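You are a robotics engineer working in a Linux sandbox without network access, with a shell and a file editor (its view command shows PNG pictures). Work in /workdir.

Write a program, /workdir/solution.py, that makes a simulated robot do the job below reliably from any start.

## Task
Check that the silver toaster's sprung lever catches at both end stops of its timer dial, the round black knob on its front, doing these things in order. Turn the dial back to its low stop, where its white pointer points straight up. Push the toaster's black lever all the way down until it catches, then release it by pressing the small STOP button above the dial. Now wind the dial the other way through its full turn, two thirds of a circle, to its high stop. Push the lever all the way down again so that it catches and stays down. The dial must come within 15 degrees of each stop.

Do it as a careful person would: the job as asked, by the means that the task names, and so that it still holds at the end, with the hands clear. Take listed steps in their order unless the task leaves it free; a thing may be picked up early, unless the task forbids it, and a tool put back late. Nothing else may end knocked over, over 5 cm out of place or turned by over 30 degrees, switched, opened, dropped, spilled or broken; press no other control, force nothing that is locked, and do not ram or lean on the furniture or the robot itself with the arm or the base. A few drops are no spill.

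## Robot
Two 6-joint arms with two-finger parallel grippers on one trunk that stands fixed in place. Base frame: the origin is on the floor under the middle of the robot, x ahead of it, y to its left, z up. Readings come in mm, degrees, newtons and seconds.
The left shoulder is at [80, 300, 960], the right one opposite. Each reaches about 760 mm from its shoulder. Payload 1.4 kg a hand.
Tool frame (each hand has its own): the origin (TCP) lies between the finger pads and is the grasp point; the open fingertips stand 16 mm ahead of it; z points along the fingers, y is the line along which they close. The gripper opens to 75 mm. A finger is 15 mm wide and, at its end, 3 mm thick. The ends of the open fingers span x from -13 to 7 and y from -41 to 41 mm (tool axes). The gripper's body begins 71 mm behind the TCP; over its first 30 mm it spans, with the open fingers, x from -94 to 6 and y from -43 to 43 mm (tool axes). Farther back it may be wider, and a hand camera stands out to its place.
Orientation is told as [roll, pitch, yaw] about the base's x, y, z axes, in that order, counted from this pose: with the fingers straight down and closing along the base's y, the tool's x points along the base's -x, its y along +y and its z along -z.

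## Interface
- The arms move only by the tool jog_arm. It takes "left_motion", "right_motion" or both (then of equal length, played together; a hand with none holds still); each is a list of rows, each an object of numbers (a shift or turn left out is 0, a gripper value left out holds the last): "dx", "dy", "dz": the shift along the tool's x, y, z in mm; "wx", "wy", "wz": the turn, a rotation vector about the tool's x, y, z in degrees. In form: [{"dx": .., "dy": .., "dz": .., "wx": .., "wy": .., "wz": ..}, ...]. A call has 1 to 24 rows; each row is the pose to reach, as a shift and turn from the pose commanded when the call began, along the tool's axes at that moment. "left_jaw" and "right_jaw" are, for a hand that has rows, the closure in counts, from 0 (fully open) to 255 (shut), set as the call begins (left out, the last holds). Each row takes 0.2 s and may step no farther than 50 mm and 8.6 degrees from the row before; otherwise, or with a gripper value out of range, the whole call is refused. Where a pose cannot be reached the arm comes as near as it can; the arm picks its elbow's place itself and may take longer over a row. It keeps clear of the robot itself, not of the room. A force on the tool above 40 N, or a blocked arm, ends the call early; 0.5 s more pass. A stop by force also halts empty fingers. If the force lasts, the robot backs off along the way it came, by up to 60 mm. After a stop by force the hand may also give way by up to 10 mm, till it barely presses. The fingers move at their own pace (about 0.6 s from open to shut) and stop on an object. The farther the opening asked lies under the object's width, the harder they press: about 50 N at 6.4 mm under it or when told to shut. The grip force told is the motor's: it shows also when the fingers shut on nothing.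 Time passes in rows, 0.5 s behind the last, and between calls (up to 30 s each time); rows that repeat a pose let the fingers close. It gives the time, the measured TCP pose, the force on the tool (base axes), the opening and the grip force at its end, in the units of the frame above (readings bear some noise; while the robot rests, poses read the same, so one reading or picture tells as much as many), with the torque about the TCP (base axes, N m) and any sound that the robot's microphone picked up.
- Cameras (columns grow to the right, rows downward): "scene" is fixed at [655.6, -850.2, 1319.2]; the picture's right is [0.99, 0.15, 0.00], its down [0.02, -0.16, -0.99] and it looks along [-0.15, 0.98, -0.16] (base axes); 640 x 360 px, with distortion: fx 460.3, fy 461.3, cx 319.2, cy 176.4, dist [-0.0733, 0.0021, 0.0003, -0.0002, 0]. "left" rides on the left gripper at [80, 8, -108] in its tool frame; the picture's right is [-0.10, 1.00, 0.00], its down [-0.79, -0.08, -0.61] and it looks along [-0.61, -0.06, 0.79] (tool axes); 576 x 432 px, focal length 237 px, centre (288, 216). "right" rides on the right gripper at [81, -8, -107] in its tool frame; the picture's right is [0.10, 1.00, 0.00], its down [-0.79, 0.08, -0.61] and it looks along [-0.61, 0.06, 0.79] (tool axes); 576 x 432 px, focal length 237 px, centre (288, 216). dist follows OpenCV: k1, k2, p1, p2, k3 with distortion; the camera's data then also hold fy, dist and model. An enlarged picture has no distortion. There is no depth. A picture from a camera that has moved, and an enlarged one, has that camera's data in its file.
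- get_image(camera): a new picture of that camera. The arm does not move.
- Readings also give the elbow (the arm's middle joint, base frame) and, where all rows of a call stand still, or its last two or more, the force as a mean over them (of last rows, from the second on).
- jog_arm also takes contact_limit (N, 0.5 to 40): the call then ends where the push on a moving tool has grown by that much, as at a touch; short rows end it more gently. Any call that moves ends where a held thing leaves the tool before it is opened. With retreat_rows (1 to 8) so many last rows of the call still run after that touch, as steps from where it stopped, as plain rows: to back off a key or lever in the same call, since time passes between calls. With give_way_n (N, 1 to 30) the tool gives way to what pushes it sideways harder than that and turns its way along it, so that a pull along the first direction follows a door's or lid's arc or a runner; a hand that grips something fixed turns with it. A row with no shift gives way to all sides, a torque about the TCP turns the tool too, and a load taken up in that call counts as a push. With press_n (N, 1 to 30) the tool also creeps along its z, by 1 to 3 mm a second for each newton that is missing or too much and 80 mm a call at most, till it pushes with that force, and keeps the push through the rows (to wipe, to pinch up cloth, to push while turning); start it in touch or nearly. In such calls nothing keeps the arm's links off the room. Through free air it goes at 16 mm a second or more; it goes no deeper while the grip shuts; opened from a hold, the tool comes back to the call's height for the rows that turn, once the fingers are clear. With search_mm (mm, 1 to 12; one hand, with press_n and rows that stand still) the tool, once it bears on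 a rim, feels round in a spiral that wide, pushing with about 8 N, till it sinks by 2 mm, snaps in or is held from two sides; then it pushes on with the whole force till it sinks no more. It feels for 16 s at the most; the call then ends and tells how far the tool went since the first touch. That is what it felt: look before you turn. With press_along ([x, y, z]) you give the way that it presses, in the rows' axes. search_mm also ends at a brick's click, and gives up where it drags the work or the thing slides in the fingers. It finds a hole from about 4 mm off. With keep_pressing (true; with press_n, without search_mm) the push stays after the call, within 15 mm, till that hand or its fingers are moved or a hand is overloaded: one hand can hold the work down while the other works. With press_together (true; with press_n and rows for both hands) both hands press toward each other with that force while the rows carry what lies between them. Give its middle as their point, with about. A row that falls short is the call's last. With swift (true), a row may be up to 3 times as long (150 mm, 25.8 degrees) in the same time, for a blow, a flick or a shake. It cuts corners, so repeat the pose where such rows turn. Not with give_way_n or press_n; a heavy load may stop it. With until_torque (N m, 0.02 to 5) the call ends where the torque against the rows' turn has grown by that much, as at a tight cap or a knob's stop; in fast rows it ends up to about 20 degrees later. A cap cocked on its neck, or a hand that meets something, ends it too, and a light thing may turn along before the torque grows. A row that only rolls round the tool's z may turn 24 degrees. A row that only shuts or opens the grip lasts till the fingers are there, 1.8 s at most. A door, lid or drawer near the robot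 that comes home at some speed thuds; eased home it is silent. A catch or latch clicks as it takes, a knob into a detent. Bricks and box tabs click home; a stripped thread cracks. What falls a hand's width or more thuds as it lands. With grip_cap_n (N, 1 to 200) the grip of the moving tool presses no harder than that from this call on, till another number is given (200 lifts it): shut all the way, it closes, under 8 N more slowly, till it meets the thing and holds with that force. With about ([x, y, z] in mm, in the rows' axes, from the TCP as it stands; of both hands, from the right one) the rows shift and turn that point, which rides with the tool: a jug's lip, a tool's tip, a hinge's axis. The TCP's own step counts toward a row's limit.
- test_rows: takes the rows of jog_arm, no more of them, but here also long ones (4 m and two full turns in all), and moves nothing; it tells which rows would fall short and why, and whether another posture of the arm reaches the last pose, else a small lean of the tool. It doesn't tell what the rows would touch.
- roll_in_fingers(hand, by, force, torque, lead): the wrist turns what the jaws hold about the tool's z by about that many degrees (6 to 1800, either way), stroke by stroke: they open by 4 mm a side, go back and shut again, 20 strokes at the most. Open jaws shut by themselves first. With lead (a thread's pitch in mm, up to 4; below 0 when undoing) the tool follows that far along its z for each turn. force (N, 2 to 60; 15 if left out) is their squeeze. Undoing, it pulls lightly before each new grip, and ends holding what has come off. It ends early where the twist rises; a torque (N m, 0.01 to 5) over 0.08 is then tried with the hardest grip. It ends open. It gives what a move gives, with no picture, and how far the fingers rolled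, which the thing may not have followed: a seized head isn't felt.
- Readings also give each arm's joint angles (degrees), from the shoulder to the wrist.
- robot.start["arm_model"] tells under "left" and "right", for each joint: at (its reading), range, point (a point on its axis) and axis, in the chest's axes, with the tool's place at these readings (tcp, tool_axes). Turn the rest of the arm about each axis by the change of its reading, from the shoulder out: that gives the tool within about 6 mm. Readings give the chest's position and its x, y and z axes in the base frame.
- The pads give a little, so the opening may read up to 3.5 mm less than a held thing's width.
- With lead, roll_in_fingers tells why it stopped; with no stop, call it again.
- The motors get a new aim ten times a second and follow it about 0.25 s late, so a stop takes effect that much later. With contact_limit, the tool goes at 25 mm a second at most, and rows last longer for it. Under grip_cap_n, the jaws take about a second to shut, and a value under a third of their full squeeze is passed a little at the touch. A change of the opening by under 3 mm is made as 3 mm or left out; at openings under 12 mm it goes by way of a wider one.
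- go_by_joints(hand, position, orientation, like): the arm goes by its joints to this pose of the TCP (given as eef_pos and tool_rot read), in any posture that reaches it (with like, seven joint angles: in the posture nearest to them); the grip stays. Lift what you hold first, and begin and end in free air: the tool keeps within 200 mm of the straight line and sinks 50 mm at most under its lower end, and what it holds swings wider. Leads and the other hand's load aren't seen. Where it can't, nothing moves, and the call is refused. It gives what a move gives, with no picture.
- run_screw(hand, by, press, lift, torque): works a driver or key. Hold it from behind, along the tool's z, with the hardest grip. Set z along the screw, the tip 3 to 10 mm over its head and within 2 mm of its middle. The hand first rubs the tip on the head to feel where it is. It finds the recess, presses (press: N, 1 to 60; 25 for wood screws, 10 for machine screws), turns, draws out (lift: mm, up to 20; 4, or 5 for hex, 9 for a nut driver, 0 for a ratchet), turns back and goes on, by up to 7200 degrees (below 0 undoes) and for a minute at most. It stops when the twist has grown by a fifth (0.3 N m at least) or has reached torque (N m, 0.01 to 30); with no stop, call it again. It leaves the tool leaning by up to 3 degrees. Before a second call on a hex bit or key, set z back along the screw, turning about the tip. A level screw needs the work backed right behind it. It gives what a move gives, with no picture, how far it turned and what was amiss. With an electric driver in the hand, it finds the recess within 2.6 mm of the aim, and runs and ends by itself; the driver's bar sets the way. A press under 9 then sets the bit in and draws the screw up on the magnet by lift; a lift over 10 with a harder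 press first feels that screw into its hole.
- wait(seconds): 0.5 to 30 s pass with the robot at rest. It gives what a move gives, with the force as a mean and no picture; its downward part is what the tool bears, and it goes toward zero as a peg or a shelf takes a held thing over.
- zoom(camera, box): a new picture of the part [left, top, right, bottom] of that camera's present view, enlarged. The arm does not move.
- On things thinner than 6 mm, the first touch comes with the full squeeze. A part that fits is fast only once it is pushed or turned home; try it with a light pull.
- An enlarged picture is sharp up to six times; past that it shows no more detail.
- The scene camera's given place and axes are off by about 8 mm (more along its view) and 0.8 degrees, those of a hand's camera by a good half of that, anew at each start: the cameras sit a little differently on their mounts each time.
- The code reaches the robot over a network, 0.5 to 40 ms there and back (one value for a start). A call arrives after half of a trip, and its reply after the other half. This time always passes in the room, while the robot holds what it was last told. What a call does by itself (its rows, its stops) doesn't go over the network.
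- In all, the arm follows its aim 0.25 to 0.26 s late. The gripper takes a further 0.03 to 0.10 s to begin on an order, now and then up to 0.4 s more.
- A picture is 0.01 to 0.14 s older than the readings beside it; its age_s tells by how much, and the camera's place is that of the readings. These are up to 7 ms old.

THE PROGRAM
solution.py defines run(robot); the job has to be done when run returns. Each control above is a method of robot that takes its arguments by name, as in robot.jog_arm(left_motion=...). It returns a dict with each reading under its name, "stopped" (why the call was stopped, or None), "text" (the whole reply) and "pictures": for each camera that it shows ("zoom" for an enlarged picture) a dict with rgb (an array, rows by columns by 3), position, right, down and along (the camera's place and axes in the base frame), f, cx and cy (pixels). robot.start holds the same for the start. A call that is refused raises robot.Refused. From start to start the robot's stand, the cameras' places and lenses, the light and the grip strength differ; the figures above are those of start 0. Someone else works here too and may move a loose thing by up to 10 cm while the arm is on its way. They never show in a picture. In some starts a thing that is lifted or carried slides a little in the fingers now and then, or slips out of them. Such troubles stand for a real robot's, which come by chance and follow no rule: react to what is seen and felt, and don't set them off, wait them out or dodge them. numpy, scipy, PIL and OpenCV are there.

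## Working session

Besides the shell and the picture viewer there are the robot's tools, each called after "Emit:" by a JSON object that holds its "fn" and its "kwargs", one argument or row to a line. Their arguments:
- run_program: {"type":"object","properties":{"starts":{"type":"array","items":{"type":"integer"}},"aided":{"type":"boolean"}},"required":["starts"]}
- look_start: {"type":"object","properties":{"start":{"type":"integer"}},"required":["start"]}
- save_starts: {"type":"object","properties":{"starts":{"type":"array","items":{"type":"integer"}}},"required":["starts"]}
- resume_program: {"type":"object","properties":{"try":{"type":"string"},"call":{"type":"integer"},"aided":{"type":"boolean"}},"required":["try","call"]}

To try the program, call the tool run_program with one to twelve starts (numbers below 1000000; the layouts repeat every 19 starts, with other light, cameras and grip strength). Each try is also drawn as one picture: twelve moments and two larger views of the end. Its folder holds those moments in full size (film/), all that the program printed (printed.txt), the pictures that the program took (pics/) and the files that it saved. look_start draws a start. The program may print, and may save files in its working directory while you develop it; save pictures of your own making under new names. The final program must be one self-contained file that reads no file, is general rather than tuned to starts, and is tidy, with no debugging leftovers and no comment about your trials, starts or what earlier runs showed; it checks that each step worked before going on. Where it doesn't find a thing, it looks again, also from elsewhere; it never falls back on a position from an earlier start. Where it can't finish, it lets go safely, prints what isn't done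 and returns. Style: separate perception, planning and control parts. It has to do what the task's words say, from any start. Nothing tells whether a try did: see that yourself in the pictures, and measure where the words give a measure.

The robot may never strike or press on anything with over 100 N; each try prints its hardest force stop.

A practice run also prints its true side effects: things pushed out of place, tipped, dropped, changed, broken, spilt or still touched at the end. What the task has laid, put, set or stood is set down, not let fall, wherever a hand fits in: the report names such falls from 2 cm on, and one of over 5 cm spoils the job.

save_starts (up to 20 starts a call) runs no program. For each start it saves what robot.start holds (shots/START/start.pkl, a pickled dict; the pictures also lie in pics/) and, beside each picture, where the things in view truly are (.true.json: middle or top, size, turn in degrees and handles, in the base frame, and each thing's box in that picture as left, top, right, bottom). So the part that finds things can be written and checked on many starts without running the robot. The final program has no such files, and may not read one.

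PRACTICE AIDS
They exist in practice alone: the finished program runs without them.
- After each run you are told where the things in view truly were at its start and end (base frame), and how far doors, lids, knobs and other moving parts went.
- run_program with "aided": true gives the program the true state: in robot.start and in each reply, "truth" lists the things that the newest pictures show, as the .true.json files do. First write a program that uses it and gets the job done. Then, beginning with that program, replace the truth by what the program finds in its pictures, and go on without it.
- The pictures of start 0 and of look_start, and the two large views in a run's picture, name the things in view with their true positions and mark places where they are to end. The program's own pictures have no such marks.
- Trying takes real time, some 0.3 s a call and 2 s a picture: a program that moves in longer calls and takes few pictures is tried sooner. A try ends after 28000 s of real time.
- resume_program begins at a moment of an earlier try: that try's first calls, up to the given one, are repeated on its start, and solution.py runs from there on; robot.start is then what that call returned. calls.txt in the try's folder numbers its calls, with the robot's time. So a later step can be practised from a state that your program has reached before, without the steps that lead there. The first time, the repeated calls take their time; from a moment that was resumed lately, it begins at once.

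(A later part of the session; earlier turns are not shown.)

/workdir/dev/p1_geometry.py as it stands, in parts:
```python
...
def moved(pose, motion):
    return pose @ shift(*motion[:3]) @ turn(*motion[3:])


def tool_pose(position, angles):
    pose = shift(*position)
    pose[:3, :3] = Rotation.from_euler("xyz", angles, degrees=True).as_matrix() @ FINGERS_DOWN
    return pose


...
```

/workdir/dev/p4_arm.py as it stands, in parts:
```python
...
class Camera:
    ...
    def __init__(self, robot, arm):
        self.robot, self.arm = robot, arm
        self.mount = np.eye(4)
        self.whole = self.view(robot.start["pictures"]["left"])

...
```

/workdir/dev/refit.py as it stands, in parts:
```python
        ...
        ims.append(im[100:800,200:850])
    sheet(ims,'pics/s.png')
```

```bash
cd /workdir && cat runs/005_start0/printed.txt | cut -c1-260; python3 - <<'E'
import pickle
L=pickle.load(open('runs/005_start0/log.pkl','rb'))
for i in range(36,50):
    n,kw,r=L[i]
    if n in('jog_arm','go_by_joints'):
        print(i,n,{k:(v if k!='left_motion' else (len(v),v[-1])) for k,v in kw.items()}); print(r['text']); print()
E
```

```text
mount [-4.7  1.1  8.7 -0.3 -0.1 -0.1]
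[(np.float64(0.94), np.float64(462.0)), (np.float64(0.93), np.float64(451.5)), (np.float64(0.93), np.float64(451.5)), (np.float64(0.49), np.float64(237.0)), (np.float64(0.48), np.float64(235.5))] [648.3  44.6 967.3   2.8   1.4  -0.8]
   err [-3.4  0.8 -1.4] [ 0.2 -0.8  0.1]
7 8.9 ov P [649.3  50.3 970.5   2.8   0.5  -2. ] 0.87 417.0 dial 100.3 lev -3.0 lead [-110.1   32.8   84.2] heel [-115.2   32.8   72.7] F [-0.8  0.6 -0.6] gap 74.9 lag [-0.2  0.2 -0.4  0.2  0.2 -0.2]
   err [-0.1 -0.2 -1.3] [-0.1 -0.2 -1.3]
9 10.4 ov P [649.5  52.2 970.5   2.9   0.4  -2.1] 0.9 400.5 dial 100.3 lev None lead [-73.8  38.3  84.6] heel [-78.7  38.3  73.1] F [-2.2  0.2 -1.2] gap 74.9 lag [-0.1  0.4 -0.2 -0.6 -0.3 -0.4]
   err [-0.2 -0.3  0.4] [-0.2 -0.3  0.4]
11 12.7 pre P [649.6  50.  970.6   2.9   0.3  -1.4] 0.98 226.5 dial 100.8 lev None lead [-20.2  37.7  19.8] heel [-25.   37.8   8.2] F [-8.   4.8 -1.2] gap 0.0 lag [-0.2  0.7 -0.8 -0.2 -0.3 -0.2]
13 13.9 touch -8 P [649.6  50.6 971.2   2.8   0.1  -1.5] 0.98 255.0 dial 100.6 lev None lead [-9.3 33.5 19.9] heel [-14.2  33.4   8.4] F [-4.5  2.9 -1.9] gap 0.0 lag [-0.2  0.9 -0.8  0.3  0.3  0.1]
15 15.1 touch -5 P [649.9  50.7 970.8   2.8   0.1  -1.5] 0.98 265.5 dial 100.9 lev None lead [-5.6 34.  22.5] heel [-10.3  34.   10.9] F [-6.2  2.5 -0.6] gap 0.0 lag [-0.3  0.8 -0.5 -0.3 -0.3 -0.3]
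17 16.3 touch -2 P [649.9  50.7 971.1   2.8   0.   -1.4] 0.96 259.5 dial 100.3 lev None lead [-2.1 33.4 22.1] heel [-6.8 33.4 10.5] F [-6.   1.9 -0.7] gap 0.0 lag [-0.3  0.7 -0.6  0.1 -0.5 -0.4]
19 17.5 touch 1 P [650.   50.7 971.3   2.8   0.   -1.6] 0.93 234.0 dial 100.6 lev None lead [-1.9 32.8 18. ] heel [-6.9 32.9  6.5] F [-8.   2.9 -1.1] gap 0.0 lag [-0.4  0.6 -0.6 -1.  -0.4 -0.4]
21 18.8 touch 4 P [649.6  50.8 971.5   2.8   0.8  -2. ] 0.95 232.5 dial 102.0 lev None lead [-1.8 32.1 15. ] heel [-6.8 32.1  3.5] F [-8.9  2.8 -1.4] gap 0.0 lag [-0.6  0.8 -1.1 -1.3 -0.4 -0.4]
23 20.0 touch 7 P [650.4  50.7 971.7   2.8  -1.4  -1.9] 0.91 229.5 dial 98.0 lev None lead [-2.  31.1 10.9] heel [-7.5 31.2 -0.3] F [-9.2  2.8 -1.7] gap 0.0 lag [-0.7  0.8 -1.1 -2.3 -0.3 -0.5]
   err [-0.3  2.6  1.3] [-0.3  2.6  1.3]
   err [ 0.2 -0.2  0.5] [ 0.2 -0.2  0.5]
27 23.8 d0 P [649.8  44.9 972.6   2.8  -0.2  -1.2] 0.95 220.5 dial 100.3 lev None lead [-37.8   6.4  -3.7] heel [-42.4   6.5 -15.3] F [-5.1  3.4 -0.3] gap 31.8 lag [ 0.1  0.7 -0.6 -0.9  0.4  0.2]
85.0 -3.0
29 29.3 d1 P [650.8  43.3 973.9   3.1   0.9  -1.2] 0.93 483.0 dial 98.7 lev 0.0 lead [-40.3   5.2  -4.8] heel [-45.1  16.7  -5.9] F [ 0.6 -0.8  1. ] gap 31.8 lag [ 0.2  1.   0.2 -1.   0.3 -0.8]
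   err [-0.   0.   1.4] [ 0.1 -0.6 -0.2]
32 31.6 d2 P [652.3  46.6 974.8   3.    1.2  -0.8] 0.95 523.5 dial 99.4 lev 0.0 lead [-27.2  -1.2  -0.4] heel [-32.   10.3  -1.4] F [-5.9  4.1  0.9] gap 31.8 lag [-0.2  0.6 -0.6  1.  -0.4  0.4]
   err [ 0.6 -1.5 -0.1] [0.6 0.6 0.6]
38 37.2 d3 P [651.1  45.7 975.8   2.9   1.2  -0.8] 0.92 514.5 dial 100.1 lev -0.5 lead [-11.2   1.9  -1.7] heel [-15.9  13.5  -2.7] F [ 1.1 -1.4 -1.1] gap 31.8 lag [-0.1 -0.7  0.  -0.3 -0.1 -0. ]
40 39.8 grip P [651.3  45.8 976.    2.9   1.3  -0.8] 0.89 483.0 dial 263.3 lev -0.5 lead [-11.1   2.4  -0.8] heel [-15.9  14.   -1.8] F [ 5.3 -4.5 -0.5] gap 9.8 lag [-0.  -0.6  0.  -0.4 -0.1  0. ]
42 45.3 turned P [652.2  48.9 974.6   2.4  -0.   -1. ] 0.93 226.5 dial 181.2 lev 0.0 lead [-12.6  -0.1  -3.3] heel [-17.8  -0.2 -14.6] F [ 5.6 -3.4 -0.1] gap 10.1 lag [-0.2 -1.2  0.8 -1.3 -0.8  2. ]
      ! 43 46.9 None ["left hand out of reach, approached as far as the arm can: row 1 (row 1: the arm can't take that pose from this posture; short by 0.0 mm and 3.0 degrees)"]
   err [1.8 0.7 0.2] [1.8 0.7 0.2]
45 48.0 off P [649.8  45.3 973.7   2.7  -0.3  -1.3] 0.95 238.5 dial -1.7 lev None lead [-35.1   2.5   0.2] heel [-40.2   2.5 -11.2] F [ 7.4 -3.7  1.2] gap 31.8 lag [-0.2 -1.9  3.7 -4.7 -0.5  2.2]
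   err [-2.3  2.5 -1.2] [2.8 0.5 1.8]
51 54.2 ov P [649.6  52.3 971.2   2.8   0.4  -1.6] 0.88 391.5 dial 0.4 lev None lead [-76.3  32.4  90.4] heel [-80.9  32.4  78.8] F [ 4.9 -3.   0.3] gap 74.9 lag [-0.9 -2.6  4.5 -4.3 -1.1  2.2]
   err [12.4  6.4 -4.4] [ 2.2  1.8 -0.6]
55 58.2 l0 P [648.8  56.1 969.6   3.   -0.2  -1.5] 0.96 418.5 dial None lev 0.0 lead [-37.4  69.8 136.7] heel [-42.4  69.8 125.2] F [ 0.  -0.3 -0.4] gap 0.0 lag [-1.3 -4.7  8.5 -6.6 -1.8  1.6]
   err [ 4.4  1.3 -0.2] [3.2 0.1 0.9]
61 63.5 l1 P [648.7  56.7 969.5   3.   -0.4  -1.4] 1.0 366.0 dial None lev 0.0 lead [-10.   74.5 132.5] heel [-14.7  74.4 120.9] F [ 5.1 -2.1  2.4] gap 0.0 lag [-1.2 -4.1  7.5 -5.7 -1.8  2.1]
63 64.7 push 0 P [649.5  56.7 969.6   2.9  -0.9  -1.3] 0.94 273.0 dial None lev -0.5 lead [ -9.6  74.5 123.2] heel [-14.5  74.5 111.7] F [ 6.3 -3.2  3.4] gap 0.0 lag [-1.1 -4.1  7.3 -5.8 -1.7  2.1]
65 65.9 push 1 P [649.5  56.9 969.4   3.1  -0.8  -1.1] 0.94 264.0 dial None lev -0.5 lead [ -9.1  74.7 122.7] heel [-13.8  74.6 111.1] F [ 6.5 -3.2  3.8] gap 0.0 lag [-1.1 -3.5  7.3 -5.3 -1.7  2.1]
67 67.0 push 2 P [649.5  56.2 969.1   3.1  -0.9  -1.1] 0.87 255.0 dial None lev 5.0 lead [ -8.5  75.2 117.3] heel [-13.1  75.1 105.7] F [ 6.1 -2.6  2.8] gap 0.0 lag [-1.1 -3.2  6.9 -4.8 -1.8  2. ]
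69 68.2 push 3 P [649.4  56.1 969.1   3.   -0.8  -1.2] 0.86 246.0 dial 1.6 lev 10.0 lead [ -8.8  75.2 112.3] heel [-13.3  75.  100.6] F [ 8.5 -4.5  5.3] gap 0.0 lag [-1.  -2.7  6.4 -4.2 -1.7  2.1]
71 69.4 push 4 P [649.   55.1 968.6   3.   -0.7  -1.2] 0.82 234.0 dial 2.3 lev 15.5 lead [ -8.5  76.  106.8] heel [-12.9  75.8  95.1] F [ 3.4 -1.6  1.8] gap 0.0 lag [-1.  -2.4  6.1 -3.8 -1.8  2.1]
73 70.5 push 5 P [648.3  55.3 968.4   3.    0.3  -1.8] 0.78 220.5 dial -0.0 lev 21.0 lead [-10.   75.8 101.4] heel [-14.1  75.5  89.6] F [ 2.5 -1.5  2.2] gap 0.0 lag [-1.  -2.2  6.1 -3.7 -1.7  2. ]
75 71.8 push 6 P [648.1  54.7 968.4   3.1   0.4  -1.9] 0.78 216.0 dial 0.2 lev 26.0 lead [-9.4 76.4 96.3] heel [-13.4  76.   84.4] F [ 4.8 -2.5  3.8] gap 0.0 lag [-0.9 -1.8  5.7 -3.  -1.6  2.1]
77 73.0 push 7 P [648.4  54.7 968.    3.    0.2  -1.9] 0.78 213.0 dial 1.0 lev 31.5 lead [-8.8 76.1 90.5] heel [-12.7  75.8  78.7] F [ 4.7 -2.   3.4] gap 0.0 lag [-0.9 -1.7  5.7 -2.8 -1.7  2.1]
79 74.1 push 8 P [648.5  53.4 968.    3.    0.2  -2. ] 0.91 225.0 dial 1.7 lev 54.5 lead [-12.4  78.   75.6] heel [-16.6  77.7  63.8] F [ 2.6 -2.3  0.4] gap 0.0 lag [-0.8 -1.3  4.7 -3.6 -1.5  2.1]
81 75.3 push 9 P [648.2  53.  968.2   3.1   0.3  -2.1] 0.94 219.0 dial 1.6 lev 54.0 lead [-13.5  78.5  68. ] heel [-17.8  78.2  56.2] F [ 2.8 -1.3  2.1] gap 0.0 lag [-0.9 -1.1  4.8 -4.2 -1.6  2.1]
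83 76.5 push 10 P [648.3  53.4 967.8   3.1   0.4  -2.1] 0.92 214.5 dial 1.5 lev 54.0 lead [-10.7  77.4  68.2] heel [-14.6  77.   56.3] F [ 4.1 -1.5  3.1] gap 0.0 lag [-0.8 -0.9  5.  -3.  -1.7  2.1]
85 77.7 push 11 P [648.2  53.5 967.6   3.7   1.3  -3.1] 0.89 201.0 dial 3.6 lev 55.5 lead [-10.3  77.5  67.2] heel [-13.7  76.8  55.1] F [ 4.4 -3.6  4.1] gap 0.0 lag [-0.7 -0.5  4.7 -1.5 -1.6  2.1]
87 78.8 push 12 P [648.2  53.3 966.9   3.8   1.4  -3.4] 0.89 198.0 dial 4.2 lev 55.5 lead [-8.3 78.1 66.8] heel [-11.5  77.2  54.8] F [ 0.7 -0.5  2.4] gap 0.0 lag [-0.6 -0.2  4.9 -0.7 -1.5  2.1]
89 80.0 push 13 P [648.2  53.4 966.6   3.8   1.4  -3.4] 0.83 184.5 dial 4.5 lev 55.0 lead [-7.5 77.7 67.2] heel [-10.3  76.8  55.1] F [ 4.  -1.8  4. ] gap 0.0 lag [-0.6  0.4  4.7  0.2 -1.5  2.1]
   err [-2.1  3.5 -0.9] [-2.1  3.5 -0.9]
   err [-4.2 -3.9  3.9] [2.  0.1 1.6]
96 87.6 wait P [648.2  53.4 966.6   3.8   1.4  -3.4] 0.41 144.0 dial 18.5 lev 52.5 lead [-75.6  39.9  87.6] heel [-80.4  39.9  76. ] F [-1.9  0.7 -0.1] gap 74.5 lag [-0.6 -1.6  4.6 -4.7 -1.4  1.8]
98 98.3 wait P [648.2  53.4 966.6   3.8   1.4  -3.4] 0.41 139.5 dial 18.1 lev 52.5 lead [-75.6  39.7  87.5] heel [-80.4  39.7  75.9] F [-0.4  0.6 -0.3] gap 74.5 lag [-0.7 -1.6  4.6 -4.7 -1.4  1.7]
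100 109.1 wait P [648.2  53.4 966.6   3.8   1.4  -3.4] 0.49 169.5 dial 17.6 lev 52.5 lead [-75.6  39.6  87.3] heel [-80.3  39.6  75.7] F [ 0.   0.8 -0.3] gap 74.5 lag [-0.7 -1.6  4.5 -4.7 -1.4  1.7]
      ! 101 119.9 None ['heard: pop']
102 119.9 wait P [648.6  49.7 970.4   2.9   0.5  -2. ] 0.86 295.5 dial 0.5 lev 0.5 lead [-73.6  43.4  84.9] heel [-78.5  43.7  73.5] F [-1.6 -0.2  0. ] gap 74.5 lag [-0.7 -1.6  4.5 -4.6 -1.3  1.8]
104 130.7 wait P [648.8  49.7 970.4   2.9   0.4  -1.7] 0.86 297.0 dial -0.2 lev -3.0 lead [-73.3  43.7  85. ] heel [-78.3  44.   73.5] F [-1.3  0.   0.2] gap 74.5 lag [-0.7 -1.6  4.6 -4.7 -1.5  1.8]
106 141.4 wait P [648.9  49.8 970.5   2.9   0.4  -1.7] 0.88 306.0 dial -0.2 lev -3.0 lead [-73.3  43.7  84.7] heel [-78.2  44.1  73.3] F [-0.8  0.9 -0.7] gap 74.5 lag [-0.7 -1.7  4.5 -4.6 -1.4  1.8]
108 152.2 wait P [648.9  49.8 970.4   2.9   0.4  -1.7] 0.87 306.0 dial -0.2 lev -3.0 lead [-73.2  43.6  84.6] heel [-78.2  44.   73.2] F [-0.5  0.4 -0.2] gap 74.5 lag [-0.6 -1.7  4.6 -4.7 -1.3  1.8]
110 163.0 wait P [648.9  49.9 970.4   2.9   0.4  -1.6] 0.88 307.5 dial -0.3 lev -3.0 lead [-73.1  43.7  84.5] heel [-78.1  44.   73.1] F [-0.7  0.  -0.8] gap 74.5 lag [-0.6 -1.7  4.6 -4.7 -1.3  1.8]
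36 jog_arm {'left_motion': (2, {'dx': 2.1240278231816205, 'dy': 4.902731729132256, 'dz': 0.33391552063187646, 'wx': 0.5332984353359411, 'wy': -0.03665991647170876, 'wz': 0.21686076096774312})}
time: 36.3
left_eef_pos: [627.2, 50.2, 973.5]
left_tool_rot: [87.6, -0.6, -65.6]
left_ft_force: [0.8, -0.8, -0.7]
left_ft_torque: [0.01, 0.0, 0.01]
left_finger_gap: 31.8
left_grip_force: 0.1
left_joint angles: [39.6, 62.7, 0.0, 62.8, -30.0, 153.8, -84.6]
left_elbow: [256.0, 138.1, 1081.0]
right_eef_pos: [306.4, -300.0, 884.4]
right_tool_rot: [0.3, -0.1, 0.0]
right_ft_force: [0.3, 0.5, -0.2]
right_ft_torque: [0.01, 0.01, -0.01]
right_finger_gap: 74.9
right_grip_force: 0.0
right_joint angles: [-0.2, 8.0, 0.0, 118.3, 53.6, 89.7, -0.2]
right_elbow: [117.0, -299.8, 1221.2]
left joints allow a turn about the tool's z of: [30.0, -200.0]
chest position: [-0.2, -0.1, 960.1]
chest axes: [[1.0, 0.0, 0.0], [0.0, 1.0, 0.0], [0.0, 0.0, 1.0]]

37 jog_arm {'left_motion': (2, {'dx': -1.3692395990554473, 'dy': 3.5895057477246155, 'dz': -2.150946442748591, 'wx': -0.6642078760972326, 'wy': -0.2991231228029637, 'wz': -0.8286812304162648})}
time: 37.2
left_eef_pos: [626.5, 48.7, 974.7]
left_tool_rot: [88.1, -1.3, -66.0]
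left_ft_force: [1.1, -1.4, -1.1]
left_ft_torque: [0.05, 0.05, 0.01]
left_finger_gap: 31.8
left_grip_force: 0.1
left_joint angles: [39.7, 62.6, 0.0, 63.1, -31.3, 153.6, -84.7]
left_elbow: [256.1, 137.0, 1081.1]
right_eef_pos: [306.4, -300.0, 884.4]
right_tool_rot: [0.3, -0.1, 0.0]
right_ft_force: [-0.6, -0.9, -0.2]
right_ft_torque: [-0.02, 0.01, 0.0]
right_finger_gap: 74.9
right_grip_force: 0.0
right_joint angles: [-0.2, 8.0, 0.0, 118.3, 53.6, 89.7, -0.2]
right_elbow: [117.0, -299.8, 1221.2]
left joints allow a turn about the tool's z of: [30.0, -200.0]
chest position: [-0.2, -0.1, 960.1]
chest axes: [[1.0, 0.0, 0.0], [0.0, 1.0, 0.0], [0.0, 0.0, 1.0]]

39 jog_arm {'left_motion': (1, {'dx': 2.842170943040401e-14, 'dy': 0.0, 'dz': -1.1368683772161603e-13, 'wx': -2.4166547092088054e-16, 'wy': -6.754957881286677e-16, 'wz': 2.0008738139350846e-17}), 'left_jaw': 255, 'grip_cap_n': 15}
time: 39.8
left_eef_pos: [626.8, 49.2, 975.9]
left_tool_rot: [88.1, -1.3, -66.0]
left_ft_force: [5.3, -4.5, -0.5]
left_mean force: [1.38, -1.38, -0.63]
left_ft_torque: [-0.02, 0.05, 0.05]
left_finger_gap: 9.8
left_grip_force: 18.8
left_joint angles: [39.6, 62.6, 0.0, 63.1, -31.4, 153.6, -84.9]
left_elbow: [256.3, 137.9, 1082.0]
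right_eef_pos: [306.4, -300.0, 884.4]
right_tool_rot: [0.3, -0.1, 0.0]
right_ft_force: [0.1, -0.5, -0.1]
right_mean force: [-0.03, -0.02, 0.0]
right_ft_torque: [0.0, 0.01, 0.01]
right_finger_gap: 74.9
right_grip_force: 0.0
right_joint angles: [-0.2, 8.0, 0.0, 118.3, 53.6, 89.7, -0.2]
right_elbow: [117.0, -299.8, 1221.2]
left joints allow a turn about the tool's z of: [30.0, -200.0]
chest position: [-0.2, -0.1, 960.1]
chest axes: [[1.0, 0.0, 0.0], [0.0, 1.0, 0.0], [0.0, 0.0, 1.0]]

41 jog_arm {'left_motion': (23, {'dx': -2.1035994883098112, 'dy': -0.6454094535957893, 'dz': -0.8033256707357168, 'wx': 37.11559124850189, 'wy': 0.32129956288099376, 'wz': -80.21509306494485})}
time: 45.3
left_eef_pos: [626.1, 49.4, 971.2]
left_tool_rot: [4.5, -63.1, -5.1]
left_ft_force: [5.6, -3.4, -0.1]
left_ft_torque: [0.35, -0.02, 0.0]
left_finger_gap: 10.1
left_grip_force: 19.2
left_joint angles: [30.0, 40.5, 0.0, 72.0, 7.7, 116.4, 12.3]
left_elbow: [226.1, 203.9, 1161.0]
right_eef_pos: [306.4, -300.0, 884.4]
right_tool_rot: [0.3, -0.1, 0.0]
right_ft_force: [0.8, -0.7, 0.1]
right_ft_torque: [0.02, -0.01, 0.0]
right_finger_gap: 74.9
right_grip_force: 0.0
right_joint angles: [-0.2, 8.0, 0.0, 118.3, 53.6, 89.7, -0.2]
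right_elbow: [117.0, -299.8, 1221.2]
left joints allow a turn about the tool's z of: [130.0, -100.0]
chest position: [-0.2, -0.1, 960.1]
chest axes: [[1.0, 0.0, 0.0], [0.0, 1.0, 0.0], [0.0, 0.0, 1.0]]

43 jog_arm {'left_motion': (1, {'dx': -2.2737367544323206e-13, 'dy': 0.0, 'dz': 2.842170943040401e-14, 'wx': -1.3502805016174286e-17, 'wy': 2.085899067226539e-15, 'wz': -3.905551231837698e-17}), 'left_jaw': 146, 'grip_cap_n': 20.0}
time: 46.9
left_eef_pos: [625.7, 49.6, 970.8]
left_tool_rot: [5.5, -63.0, -6.2]
left_ft_force: [2.6, -1.2, 0.9]
left_mean force: [2.32, -2.01, 1.08]
left_ft_torque: [0.06, 0.04, 0.04]
left_finger_gap: 31.8
left_grip_force: 0.1
left_joint angles: [30.0, 40.5, 0.0, 72.0, 7.8, 116.5, 11.8]
left_elbow: [226.1, 203.9, 1161.0]
left hand out of reach, approached as far as the arm can: row 1 (row 1: the arm can't take that pose from this posture; short by 0.0 mm and 3.0 degrees)
right_eef_pos: [306.4, -300.0, 884.4]
right_tool_rot: [0.3, -0.1, 0.0]
right_ft_force: [-0.5, 0.0, -0.9]
right_mean force: [0.12, -0.08, -0.05]
right_ft_torque: [0.04, 0.0, -0.01]
right_finger_gap: 74.9
right_grip_force: 0.1
right_joint angles: [-0.2, 8.0, 0.0, 118.3, 53.6, 89.7, -0.2]
right_elbow: [117.0, -299.8, 1221.2]
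left joints allow a turn about the tool's z of: [130.0, -100.0]
chest position: [-0.2, -0.1, 960.1]
chest axes: [[1.0, 0.0, 0.0], [0.0, 1.0, 0.0], [0.0, 0.0, 1.0]]

44 jog_arm {'left_motion': (3, {'dx': 13.176928808079765, 'dy': 1.5431034553169027, 'dz': -22.996824604713595, 'wx': 0.17549480690002536, 'wy': -1.4637636883904086, 'wz': -0.17834472225413})}
time: 48.0
left_eef_pos: [601.3, 49.0, 973.7]
left_tool_rot: [5.5, -63.5, -6.5]
left_ft_force: [7.4, -3.7, 1.2]
left_ft_torque: [0.03, 0.05, -0.07]
left_finger_gap: 31.8
left_grip_force: 0.1
left_joint angles: [31.5, 35.2, 0.0, 80.5, 4.3, 117.6, 12.3]
left_elbow: [206.9, 210.0, 1175.8]
right_eef_pos: [306.4, -299.9, 884.4]
right_tool_rot: [0.3, -0.1, 0.0]
right_ft_force: [0.0, 0.8, -0.5]
right_ft_torque: [0.01, -0.05, 0.03]
right_finger_gap: 74.9
right_grip_force: 0.1
right_joint angles: [-0.2, 8.0, 0.0, 118.3, 53.6, 89.7, -0.2]
right_elbow: [117.0, -299.8, 1221.2]
left joints allow a turn about the tool's z of: [130.0, -100.0]
chest position: [-0.2, -0.1, 960.1]
chest axes: [[1.0, 0.0, 0.0], [0.0, 1.0, 0.0], [0.0, 0.0, 1.0]]

46 jog_arm {'left_motion': (8, {'dx': -57.40327520560163, 'dy': 35.81869156194996, 'dz': -72.63921112601578, 'wx': -1.0315514733576538, 'wy': 0.6963021865080856, 'wz': 3.4197599831133076}), 'left_jaw': 0}
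time: 50.5
left_eef_pos: [561.8, 81.0, 1056.8]
left_tool_rot: [12.0, -62.7, -12.8]
left_ft_force: [1.3, -0.8, -1.1]
left_ft_torque: [-0.05, 0.02, -0.01]
left_finger_gap: 74.9
left_grip_force: 0.0
left_joint angles: [31.2, 22.2, 0.0, 80.8, 17.7, 118.2, 9.5]
left_elbow: [161.9, 238.0, 1204.9]
right_eef_pos: [306.4, -299.9, 884.4]
right_tool_rot: [0.3, -0.1, 0.0]
right_ft_force: [-0.4, 0.4, 0.1]
right_ft_torque: [-0.02, 0.0, -0.02]
right_finger_gap: 74.9
right_grip_force: 0.0
right_joint angles: [-0.2, 8.0, 0.0, 118.3, 53.6, 89.7, -0.2]
right_elbow: [117.0, -299.8, 1221.2]
left joints allow a turn about the tool's z of: [130.0, -110.0]
chest position: [-0.2, -0.1, 960.1]
chest axes: [[1.0, 0.0, 0.0], [0.0, 1.0, 0.0], [0.0, 0.0, 1.0]]

47 jog_arm {'left_motion': (2, {'dx': -14.30073580333601, 'dy': -0.5588506798170272, 'dz': -1.7402674688220117, 'wx': 0.3662865052304726, 'wy': -2.701890861602256, 'wz': -2.777188570847891})}
time: 51.5
left_eef_pos: [565.6, 79.7, 1072.0]
left_tool_rot: [7.8, -65.8, -8.4]
left_ft_force: [4.0, -2.7, 1.2]
left_ft_torque: [0.06, 0.03, -0.02]
left_finger_gap: 74.9
left_grip_force: 0.1
left_joint angles: [31.0, 21.2, 0.0, 80.8, 15.4, 118.2, 10.3]
left_elbow: [158.9, 239.9, 1206.0]
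right_eef_pos: [306.4, -300.0, 884.4]
right_tool_rot: [0.3, -0.1, 0.0]
right_ft_force: [0.4, 0.5, 0.1]
right_ft_torque: [0.01, 0.02, 0.01]
right_finger_gap: 74.9
right_grip_force: 0.0
right_joint angles: [-0.2, 8.0, 0.0, 118.3, 53.6, 89.7, -0.2]
right_elbow: [117.0, -299.8, 1221.2]
left joints allow a turn about the tool's z of: [130.0, -100.0]
chest position: [-0.2, -0.1, 960.1]
chest axes: [[1.0, 0.0, 0.0], [0.0, 1.0, 0.0], [0.0, 0.0, 1.0]]

48 jog_arm {'left_motion': (2, {'dx': 4.872714751831609, 'dy': 2.101682064197689, 'dz': 0.5309890485491167, 'wx': -0.16869385116057461, 'wy': 0.16560837944089593, 'wz': -0.2631460102936863})}
time: 52.4
left_eef_pos: [563.6, 80.7, 1067.9]
left_tool_rot: [7.4, -65.8, -7.8]
left_ft_force: [5.7, -4.1, 1.8]
left_ft_torque: [0.06, 0.05, -0.09]
left_finger_gap: 74.9
left_grip_force: 0.1
left_joint angles: [31.0, 20.8, 0.0, 82.3, 14.5, 118.4, 10.6]
left_elbow: [157.1, 241.1, 1206.9]
right_eef_pos: [306.4, -299.9, 884.4]
right_tool_rot: [0.3, -0.1, 0.0]
right_ft_force: [-0.5, -0.6, 0.5]
right_ft_torque: [0.02, 0.0, 0.01]
right_finger_gap: 74.9
right_grip_force: 0.1
right_joint angles: [-0.1, 8.0, 0.0, 118.3, 53.6, 89.7, -0.2]
right_elbow: [117.0, -299.8, 1221.2]
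left joints allow a turn about the tool's z of: [130.0, -100.0]
chest position: [-0.2, -0.1, 960.1]
chest axes: [[1.0, 0.0, 0.0], [0.0, 1.0, 0.0], [0.0, 0.0, 1.0]]

49 jog_arm {'left_motion': (2, {'dx': 3.384102267996923, 'dy': 0.6120108745372761, 'dz': 0.09175975352833632, 'wx': -0.048544723664871225, 'wy': 0.2148206084761801, 'wz': -0.01744274925378058})}
time: 53.3
left_eef_pos: [562.3, 82.0, 1064.0]
left_tool_rot: [7.6, -65.5, -7.9]
left_ft_force: [3.7, -3.1, 1.1]
left_ft_torque: [0.07, 0.05, 0.0]
left_finger_gap: 74.9
left_grip_force: 0.1
left_joint angles: [31.0, 20.5, 0.0, 83.3, 14.0, 118.3, 10.6]
left_elbow: [156.9, 242.1, 1206.9]
right_eef_pos: [306.4, -299.9, 884.4]
right_tool_rot: [0.3, -0.1, 0.0]
right_ft_force: [-0.2, 0.3, 0.7]
right_ft_torque: [0.0, 0.0, 0.01]
right_finger_gap: 74.9
right_grip_force: 0.1
right_joint angles: [-0.2, 8.0, 0.0, 118.3, 53.6, 89.7, -0.2]
right_elbow: [117.0, -299.8, 1221.2]
left joints allow a turn about the tool's z of: [130.0, -100.0]
chest position: [-0.2, -0.1, 960.1]
chest axes: [[1.0, 0.0, 0.0], [0.0, 1.0, 0.0], [0.0, 0.0, 1.0]]
```

```bash
cd /workdir && cat > dev/an43.py <<'E'
import pickle,sys
exec(open('dev/p1_geometry.py').read()+open('dev/p2_perception.py').read()+open('dev/p3_planning.py').read()+open('dev/p4_arm.py').read())
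np.set_printoptions(precision=1,suppress=True,linewidth=200)
L=pickle.load(open(sys.argv[1]+'/log.pkl','rb'))
st=L[0][2]; aim=tool_pose(st['left_eef_pos'],st['left_tool_rot'])
for i,(n,kw,r) in enumerate(L):
    if n=='go_by_joints': aim=tool_pose(kw['position'],kw['orientation'])
    elif n=='jog_arm':
        row=kw['left_motion'][-1]; m=np.array([row[k] for k in('dx','dy','dz','wx','wy','wz')]); aim=moved(aim,m)
    else: continue
    p=tool_pose(r['left_eef_pos'],r['left_tool_rot'])
    print(i,n,len(kw.get('left_motion',[])),'world lag',aim[:3,3]-p[:3,3],Rotation.from_matrix(aim[:3,:3]@p[:3,:3].T).as_rotvec(degrees=True),'pos',p[:3,3],r['left_joint angles'])
E
python3 dev/an43.py runs/005_start0
```

```text
2 jog_arm 10 world lag [-0.4 -0.1  3.3] [-0.2 -0.9 -0.1] pos [ 284.8  302.4 1015.6] [-0.5, -13.8, 0.0, 107.9, 71.1, 90.1, -0.6]
3 go_by_joints 0 world lag [-0.1 -0.1 -4.6] [0.3 0.1 0.2] pos [ 400.1  100.1 1054.6] [43.7, -10.2, 0.0, 117.5, 15.2, 128.5, 22.0]
5 jog_arm 10 world lag [ 2.   0.5 -1.7] [ 0.6  0.5 -0.1] pos [ 527.2   81.4 1053. ] [33.2, 15.1, 0.0, 90.9, 14.9, 119.7, 13.6]
6 jog_arm 2 world lag [1.5 1.7 0.6] [ 0.3 -0.   0.2] pos [ 527.5   82.9 1057. ] [33.3, 15.1, 0.0, 90.1, 15.7, 120.2, 13.3]
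8 jog_arm 4 world lag [ 2.7 -0.9 -0.4] [ 0.1 -0.3 -0.3] pos [ 564.    89.3 1057. ] [29.6, 20.3, 0.0, 84.2, 14.1, 115.9, 10.4]
10 jog_arm 7 world lag [ 3.5 -0.7 -0.8] [-0.  -0.2 -0.2] pos [616.9  87.7 991.9] [26.6, 32.5, 0.0, 81.7, 3.4, 113.3, 8.5]
12 jog_arm 2 world lag [ 3.   2.  -3.6] [0.2 0.3 0.5] pos [627.7  83.7 992.3] [26.6, 35.3, 0.0, 77.0, 5.6, 113.6, 9.0]
14 jog_arm 2 world lag [ 3.4  0.7 -3.1] [ 0.1  0.  -0.1] pos [631.7  84.1 994.3] [26.4, 35.8, 0.0, 76.2, 5.3, 113.5, 8.6]
16 jog_arm 2 world lag [ 3.   1.4 -2.9] [ 0.2  0.2 -0.3] pos [635.1  83.4 994.1] [26.3, 36.6, 0.0, 75.1, 5.3, 113.5, 8.6]
18 jog_arm 2 world lag [5.6 1.7 0.8] [-0.2 -0.7 -0.1] pos [635.5  83.1 990.4] [26.2, 37.3, 0.0, 74.0, 6.8, 113.3, 8.6]
20 jog_arm 2 world lag [8.5 2.2 3.4] [-0.4 -1.3  0. ] pos [635.6  82.6 987.8] [26.2, 37.8, 0.0, 73.3, 7.6, 113.1, 8.6]
22 jog_arm 2 world lag [11.4  3.   7.2] [-0.8 -2.3  0.3] pos [635.7  81.8 984. ] [26.2, 38.5, 0.0, 72.3, 8.8, 112.8, 8.5]
24 jog_arm 4 world lag [-0.9  0.4  5. ] [-0.5 -1.1  0.2] pos [591.3  84.2 991.6] [28.5, 27.4, 0.0, 90.4, -1.1, 114.9, 9.0]
25 jog_arm 1 world lag [-0.3  0.   6.6] [-0.7 -1.  -0. ] pos [590.7  84.6 990. ] [28.6, 27.4, 0.0, 90.9, -1.6, 115.4, 9.0]
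26 jog_arm 4 world lag [ 3.2 -2.8  0. ] [-0.5 -0.7  0.3] pos [598.7  52.8 968.3] [31.5, 33.6, 0.0, 86.5, -3.1, 117.9, 10.3]
28 jog_arm 23 world lag [-1.4 -1.  -7.6] [0.8 0.4 0.1] pos [597.1  50.3 970.1] [41.5, 57.9, 0.0, 74.9, -40.2, 155.4, -85.8]
30 jog_arm 2 world lag [ 3.4  0.5 -4.6] [ 0.2  0.5 -0.1] pos [610.1  46.1 974.5] [41.0, 60.0, 0.0, 68.9, -35.3, 154.8, -85.1]
31 jog_arm 2 world lag [ 2.6  0.4 -5.4] [ 0.4  0.7 -0.2] pos [611.6  46.6 975.1] [40.8, 60.3, 0.0, 68.3, -34.9, 154.8, -85.1]
33 jog_arm 5 world lag [ 2.2  1.2 -6.7] [0.3 0.4 0. ] pos [627.2  49.  976.8] [39.6, 62.6, 0.0, 62.4, -30.3, 153.8, -84.6]
34 jog_arm 2 world lag [ 0.4  2.1 -7.2] [0.6 0.3 0.3] pos [626.7  50.3 974. ] [39.6, 62.7, 0.0, 62.8, -30.7, 153.9, -84.6]
35 jog_arm 2 world lag [ 2.1  0.3 -2.2] [-0.3 -0.2 -0. ] pos [626.5  48.7 976.2] [39.7, 62.8, 0.0, 62.8, -31.6, 153.9, -85.2]
36 jog_arm 2 world lag [0.9 1.  5.3] [-0.6 -0.6 -0.2] pos [627.2  50.2 973.5] [39.6, 62.7, 0.0, 62.8, -30.0, 153.8, -84.6]
37 jog_arm 2 world lag [0.3 0.5 7.8] [-0.6 -0.8 -0. ] pos [626.5  48.7 974.7] [39.7, 62.6, 0.0, 63.1, -31.3, 153.6, -84.7]
39 jog_arm 1 world lag [-0.   0.   6.6] [-0.6 -0.8 -0. ] pos [626.8  49.2 975.9] [39.6, 62.6, 0.0, 63.1, -31.4, 153.6, -84.9]
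41 jog_arm 23 world lag [ 0.8 -2.5 10.8] [-3.  -1.3  0.4] pos [626.1  49.4 971.2] [30.0, 40.5, 0.0, 72.0, 7.7, 116.4, 12.3]
43 jog_arm 1 world lag [ 1.2 -2.7 11.2] [-3.5 -1.4  0.6] pos [625.7  49.6 970.8] [30.0, 40.5, 0.0, 72.0, 7.8, 116.5, 11.8]
44 jog_arm 3 world lag [-0.8 -0.2  6.2] [-3.7 -2.3  0.7] pos [601.3  49.  973.7] [31.5, 35.2, 0.0, 80.5, 4.3, 117.6, 12.3]
46 jog_arm 8 world lag [-3.8  5.9  4.3] [-3.2 -2.   0.7] pos [ 561.8   81.  1056.8] [31.2, 22.2, 0.0, 80.8, 17.7, 118.2, 9.5]
47 jog_arm 2 world lag [-3.2  6.   2.8] [-3.6 -2.   0.7] pos [ 565.6   79.7 1072. ] [31.0, 21.2, 0.0, 80.8, 15.4, 118.2, 10.3]
48 jog_arm 2 world lag [-2.5  7.1  2.2] [-3.6 -1.8  0.7] pos [ 563.6   80.7 1067.9] [31.0, 20.8, 0.0, 82.3, 14.5, 118.4, 10.6]
49 jog_arm 2 world lag [-2.4  6.4  2.9] [-3.7 -1.9  0.7] pos [ 562.3   82.  1064. ] [31.0, 20.5, 0.0, 83.3, 14.0, 118.3, 10.6]
50 jog_arm 2 world lag [-2.   6.1  2.4] [-3.7 -1.8  0.8] pos [ 561.3   82.6 1062.9] [31.0, 20.3, 0.0, 83.8, 13.7, 118.3, 10.6]
52 jog_arm 6 world lag [-2.2  7.9 -7.7] [-2.9 -0.7  0.2] pos [ 606.8  114.9 1116.6] [24.5, 28.2, 0.0, 60.5, 27.8, 112.4, 6.8]
53 jog_arm 2 world lag [-5.4  8.7  0.6] [-3.4 -2.   0.5] pos [ 600.8  118.7 1111.3] [24.1, 26.5, 0.0, 63.6, 27.2, 111.5, 7.6]
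54 jog_arm 2 world lag [-5.5  9.   0.7] [-3.3 -2.2  0.3] pos [ 599.2  120.2 1109.2] [24.1, 26.0, 0.0, 64.5, 27.0, 111.5, 7.4]
56 jog_arm 3 world lag [-0.5  6.8 -5.1] [-3.1 -1.6 -0. ] pos [ 627.6  123.5 1105.6] [22.5, 31.9, 0.0, 57.6, 26.7, 110.7, 6.2]
57 jog_arm 2 world lag [-4.7  8.1  5.2] [-3.7 -2.3  0.4] pos [ 626.3  124.3 1100. ] [22.3, 31.3, 0.0, 59.4, 25.9, 110.0, 6.3]
58 jog_arm 2 world lag [-5.6  8.   3.4] [-3.5 -1.8  0.3] pos [ 625.2  125.4 1100.1] [22.2, 31.0, 0.0, 59.6, 26.1, 110.0, 6.3]
59 jog_arm 2 world lag [-4.5  7.6  0.9] [-3.4 -1.7  0.4] pos [ 625.3  125.3 1103.3] [22.2, 31.1, 0.0, 58.9, 26.6, 110.0, 6.3]
60 jog_arm 2 world lag [-4.6  7.8  1.5] [-3.5 -1.8  0.3] pos [ 626.1  124.8 1105. ] [22.3, 31.0, 0.0, 59.1, 25.8, 110.0, 6.3]
62 jog_arm 2 world lag [-4.5  7.2  2.8] [-3.5 -2.1  0.4] pos [ 626.   125.4 1095.7] [22.2, 30.5, 0.0, 62.0, 23.7, 109.9, 6.3]
64 jog_arm 2 world lag [-5.   7.2 -4.4] [-3.1 -1.1  0.4] pos [ 626.5  125.4 1094.9] [22.2, 29.6, 0.0, 64.3, 21.2, 109.9, 6.3]
66 jog_arm 2 world lag [-5.7  7.1 -6.6] [-2.9 -0.7  0.2] pos [ 627.2  125.5 1089.1] [22.1, 29.1, 0.0, 66.7, 18.7, 109.9, 6.3]
68 jog_arm 2 world lag [-5.5  6.8 -9.4] [-2.7 -0.2  0.3] pos [ 627.   125.8 1083.9] [22.1, 28.5, 0.0, 69.2, 16.3, 109.9, 6.3]
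70 jog_arm 2 world lag [ -5.8   6.7 -11.5] [-2.6  0.2  0.2] pos [ 627.3  125.9 1078. ] [22.1, 28.2, 0.0, 71.3, 14.2, 109.9, 6.3]
72 jog_arm 2 world lag [ -6.2   6.4 -14. ] [-2.5  0.5  0.1] pos [ 627.7  126.2 1072.5] [22.0, 28.0, 0.0, 73.2, 12.2, 109.9, 6.3]
74 jog_arm 2 world lag [ -6.9   6.2 -16.8] [-2.2  1.1  0.2] pos [ 628.4  126.4 1067.3] [22.0, 27.7, 0.0, 75.2, 9.9, 109.9, 6.3]
76 jog_arm 2 world lag [ -7.6   6.1 -18.5] [-2.1  1.4  0.1] pos [ 629.1  126.5 1061. ] [21.9, 27.7, 0.0, 76.9, 7.9, 109.9, 6.3]
78 jog_arm 2 world lag [ -4.    4.6 -12. ] [-2.5  0.1  0.3] pos [ 625.5  128.  1046.5] [21.9, 27.5, 0.0, 79.5, 6.7, 109.8, 6.3]
80 jog_arm 2 world lag [ -2.8   4.1 -12.8] [-2.7 -0.2  0.2] pos [ 624.3  128.5 1039.3] [21.9, 27.6, 0.0, 80.7, 5.9, 109.8, 6.3]
82 jog_arm 2 world lag [ -5.9   5.  -20.2] [-2.1  1.3  0.1] pos [ 627.4  127.6 1038.7] [21.9, 27.6, 0.0, 82.1, 2.9, 109.8, 6.3]
84 jog_arm 2 world lag [ -8.7   5.4 -27.5] [-1.5  2.8  0. ] pos [ 630.2  127.2 1038. ] [21.8, 27.6, 0.0, 83.6, -0.3, 109.7, 6.3]
86 jog_arm 2 world lag [-11.2   5.3 -34.3] [-1.   4.  -0.1] pos [ 632.7  127.3 1036.8] [21.7, 27.6, 0.0, 84.8, -2.8, 109.7, 6.3]
88 jog_arm 2 world lag [-12.2   5.6 -42. ] [-0.5  5.2 -0. ] pos [ 633.7  127.  1036.5] [21.7, 27.5, 0.0, 86.1, -5.2, 109.7, 6.3]
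90 jog_arm 6 world lag [-2.6  3.3 -5.5] [-2.7 -0.7  0.1] pos [ 625.8  117.4 1104.9] [22.6, 33.6, 0.0, 53.3, 31.2, 108.2, 5.1]
91 jog_arm 7 world lag [-3.9  3.8  1.5] [-3.7 -2.2  0.8] pos [ 559.1   97.1 1054.1] [28.8, 18.9, 0.0, 86.2, 14.3, 114.3, 8.5]
92 jog_arm 2 world lag [-1.8  1.1 -7.3] [-3.1 -0.9  0.1] pos [ 558.5   95.5 1052.8] [28.8, 18.9, 0.0, 86.2, 14.4, 113.9, 8.9]
93 jog_arm 2 world lag [-0.3  2.4 -5. ] [-2.8 -1.2  0.2] pos [ 560.5   95.5 1052.2] [28.9, 19.5, 0.0, 85.5, 14.7, 114.6, 8.8]
94 jog_arm 2 world lag [ 1.2  2.4 -4.6] [-3.  -1.2  0.1] pos [ 561.5   95.2 1053. ] [28.8, 19.6, 0.0, 85.3, 14.7, 114.2, 8.7]
95 jog_arm 2 world lag [-0.9  1.6 -6.1] [-3.  -1.1  0.2] pos [ 563.7   92.6 1058.3] [28.9, 20.0, 0.0, 84.0, 15.0, 114.0, 8.7]
```

```bash
cd /workdir && ls runs/005_start0 runs/005_start0/pics | head -80 | tr '\n' ' '; python3 - <<'E'
import pickle,cv2,numpy as np
L=pickle.load(open('runs/005_start0/log.pkl','rb'))
ims=[]
for i in (7,9,27,29,55,61,83,96,104):
    p=L[i][2]['pictures']; p=p.get('zoom',p.get('left')); im=np.array(p['rgb']); print(i,im.shape,p['f']); im=cv2.resize(im,(576,432)); cv2.putText(im,str(i),(5,20),0,.7,(255,0,0),2); ims.append(im)
cv2.imwrite('pics/s.png',np.vstack([np.hstack(ims[i:i+3]) for i in range(0,9,3)])[...,::-1])
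E
```

```text
runs/005_start0: calls.txt film film.png log.pkl pics printed.txt solution.py  runs/005_start0/pics: 000_left.json 000_left.png 000_right.json 000_right.png 000_scene.json 000_scene.png 001_zoom.json 001_zoom.png 004_left.json 004_left.png 008_zoom.json 008_zoom.png 010_zoom.json 010_zoom.png 012_zoom.json 012_zoom.png 015_zoom.json 015_zoom.png 017_zoom.json 017_zoom.png 019_zoom.json 019_zoom.png 021_zoom.json 021_zoom.png 023_zoom.json 023_zoom.png 026_zoom.json 026_zoom.png 030_zoom.json 030_zoom.png 033_zoom.json 033_zoom.png 036_zoom.json 036_zoom.png 043_zoom.json 043_zoom.png 046_zoom.json 046_zoom.png 049_zoom.json 049_zoom.png 052_zoom.json 052_zoom.png 059_zoom.json 059_zoom.png 064_zoom.json 064_zoom.png 071_zoom.json 071_zoom.png 073_zoom.json 073_zoom.png 075_zoom.json 075_zoom.png 078_zoom.json 078_zoom.png 080_zoom.json 080_zoom.png 082_zoom.json 082_zoom.png 084_zoom.json 084_zoom.png 086_zoom.json 086_zoom.png 089_zoom.json 089_zoom.png 091_zoom.json 091_zoom.png 093_zoom.json 093_zoom.png 095_zoom.json 095_zoom.png 7 (432, 576, 3) 562.0
9 (432, 576, 3) 492.5
27 (432, 576, 3) 461.4
29 (432, 576, 3) 428.1
55 (432, 576, 3) 535.6
61 (432, 576, 3) 463.5
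83 (432, 576, 3) 379.4
96 (432, 576, 3) 492.5
104 (432, 576, 3) 497.2
```

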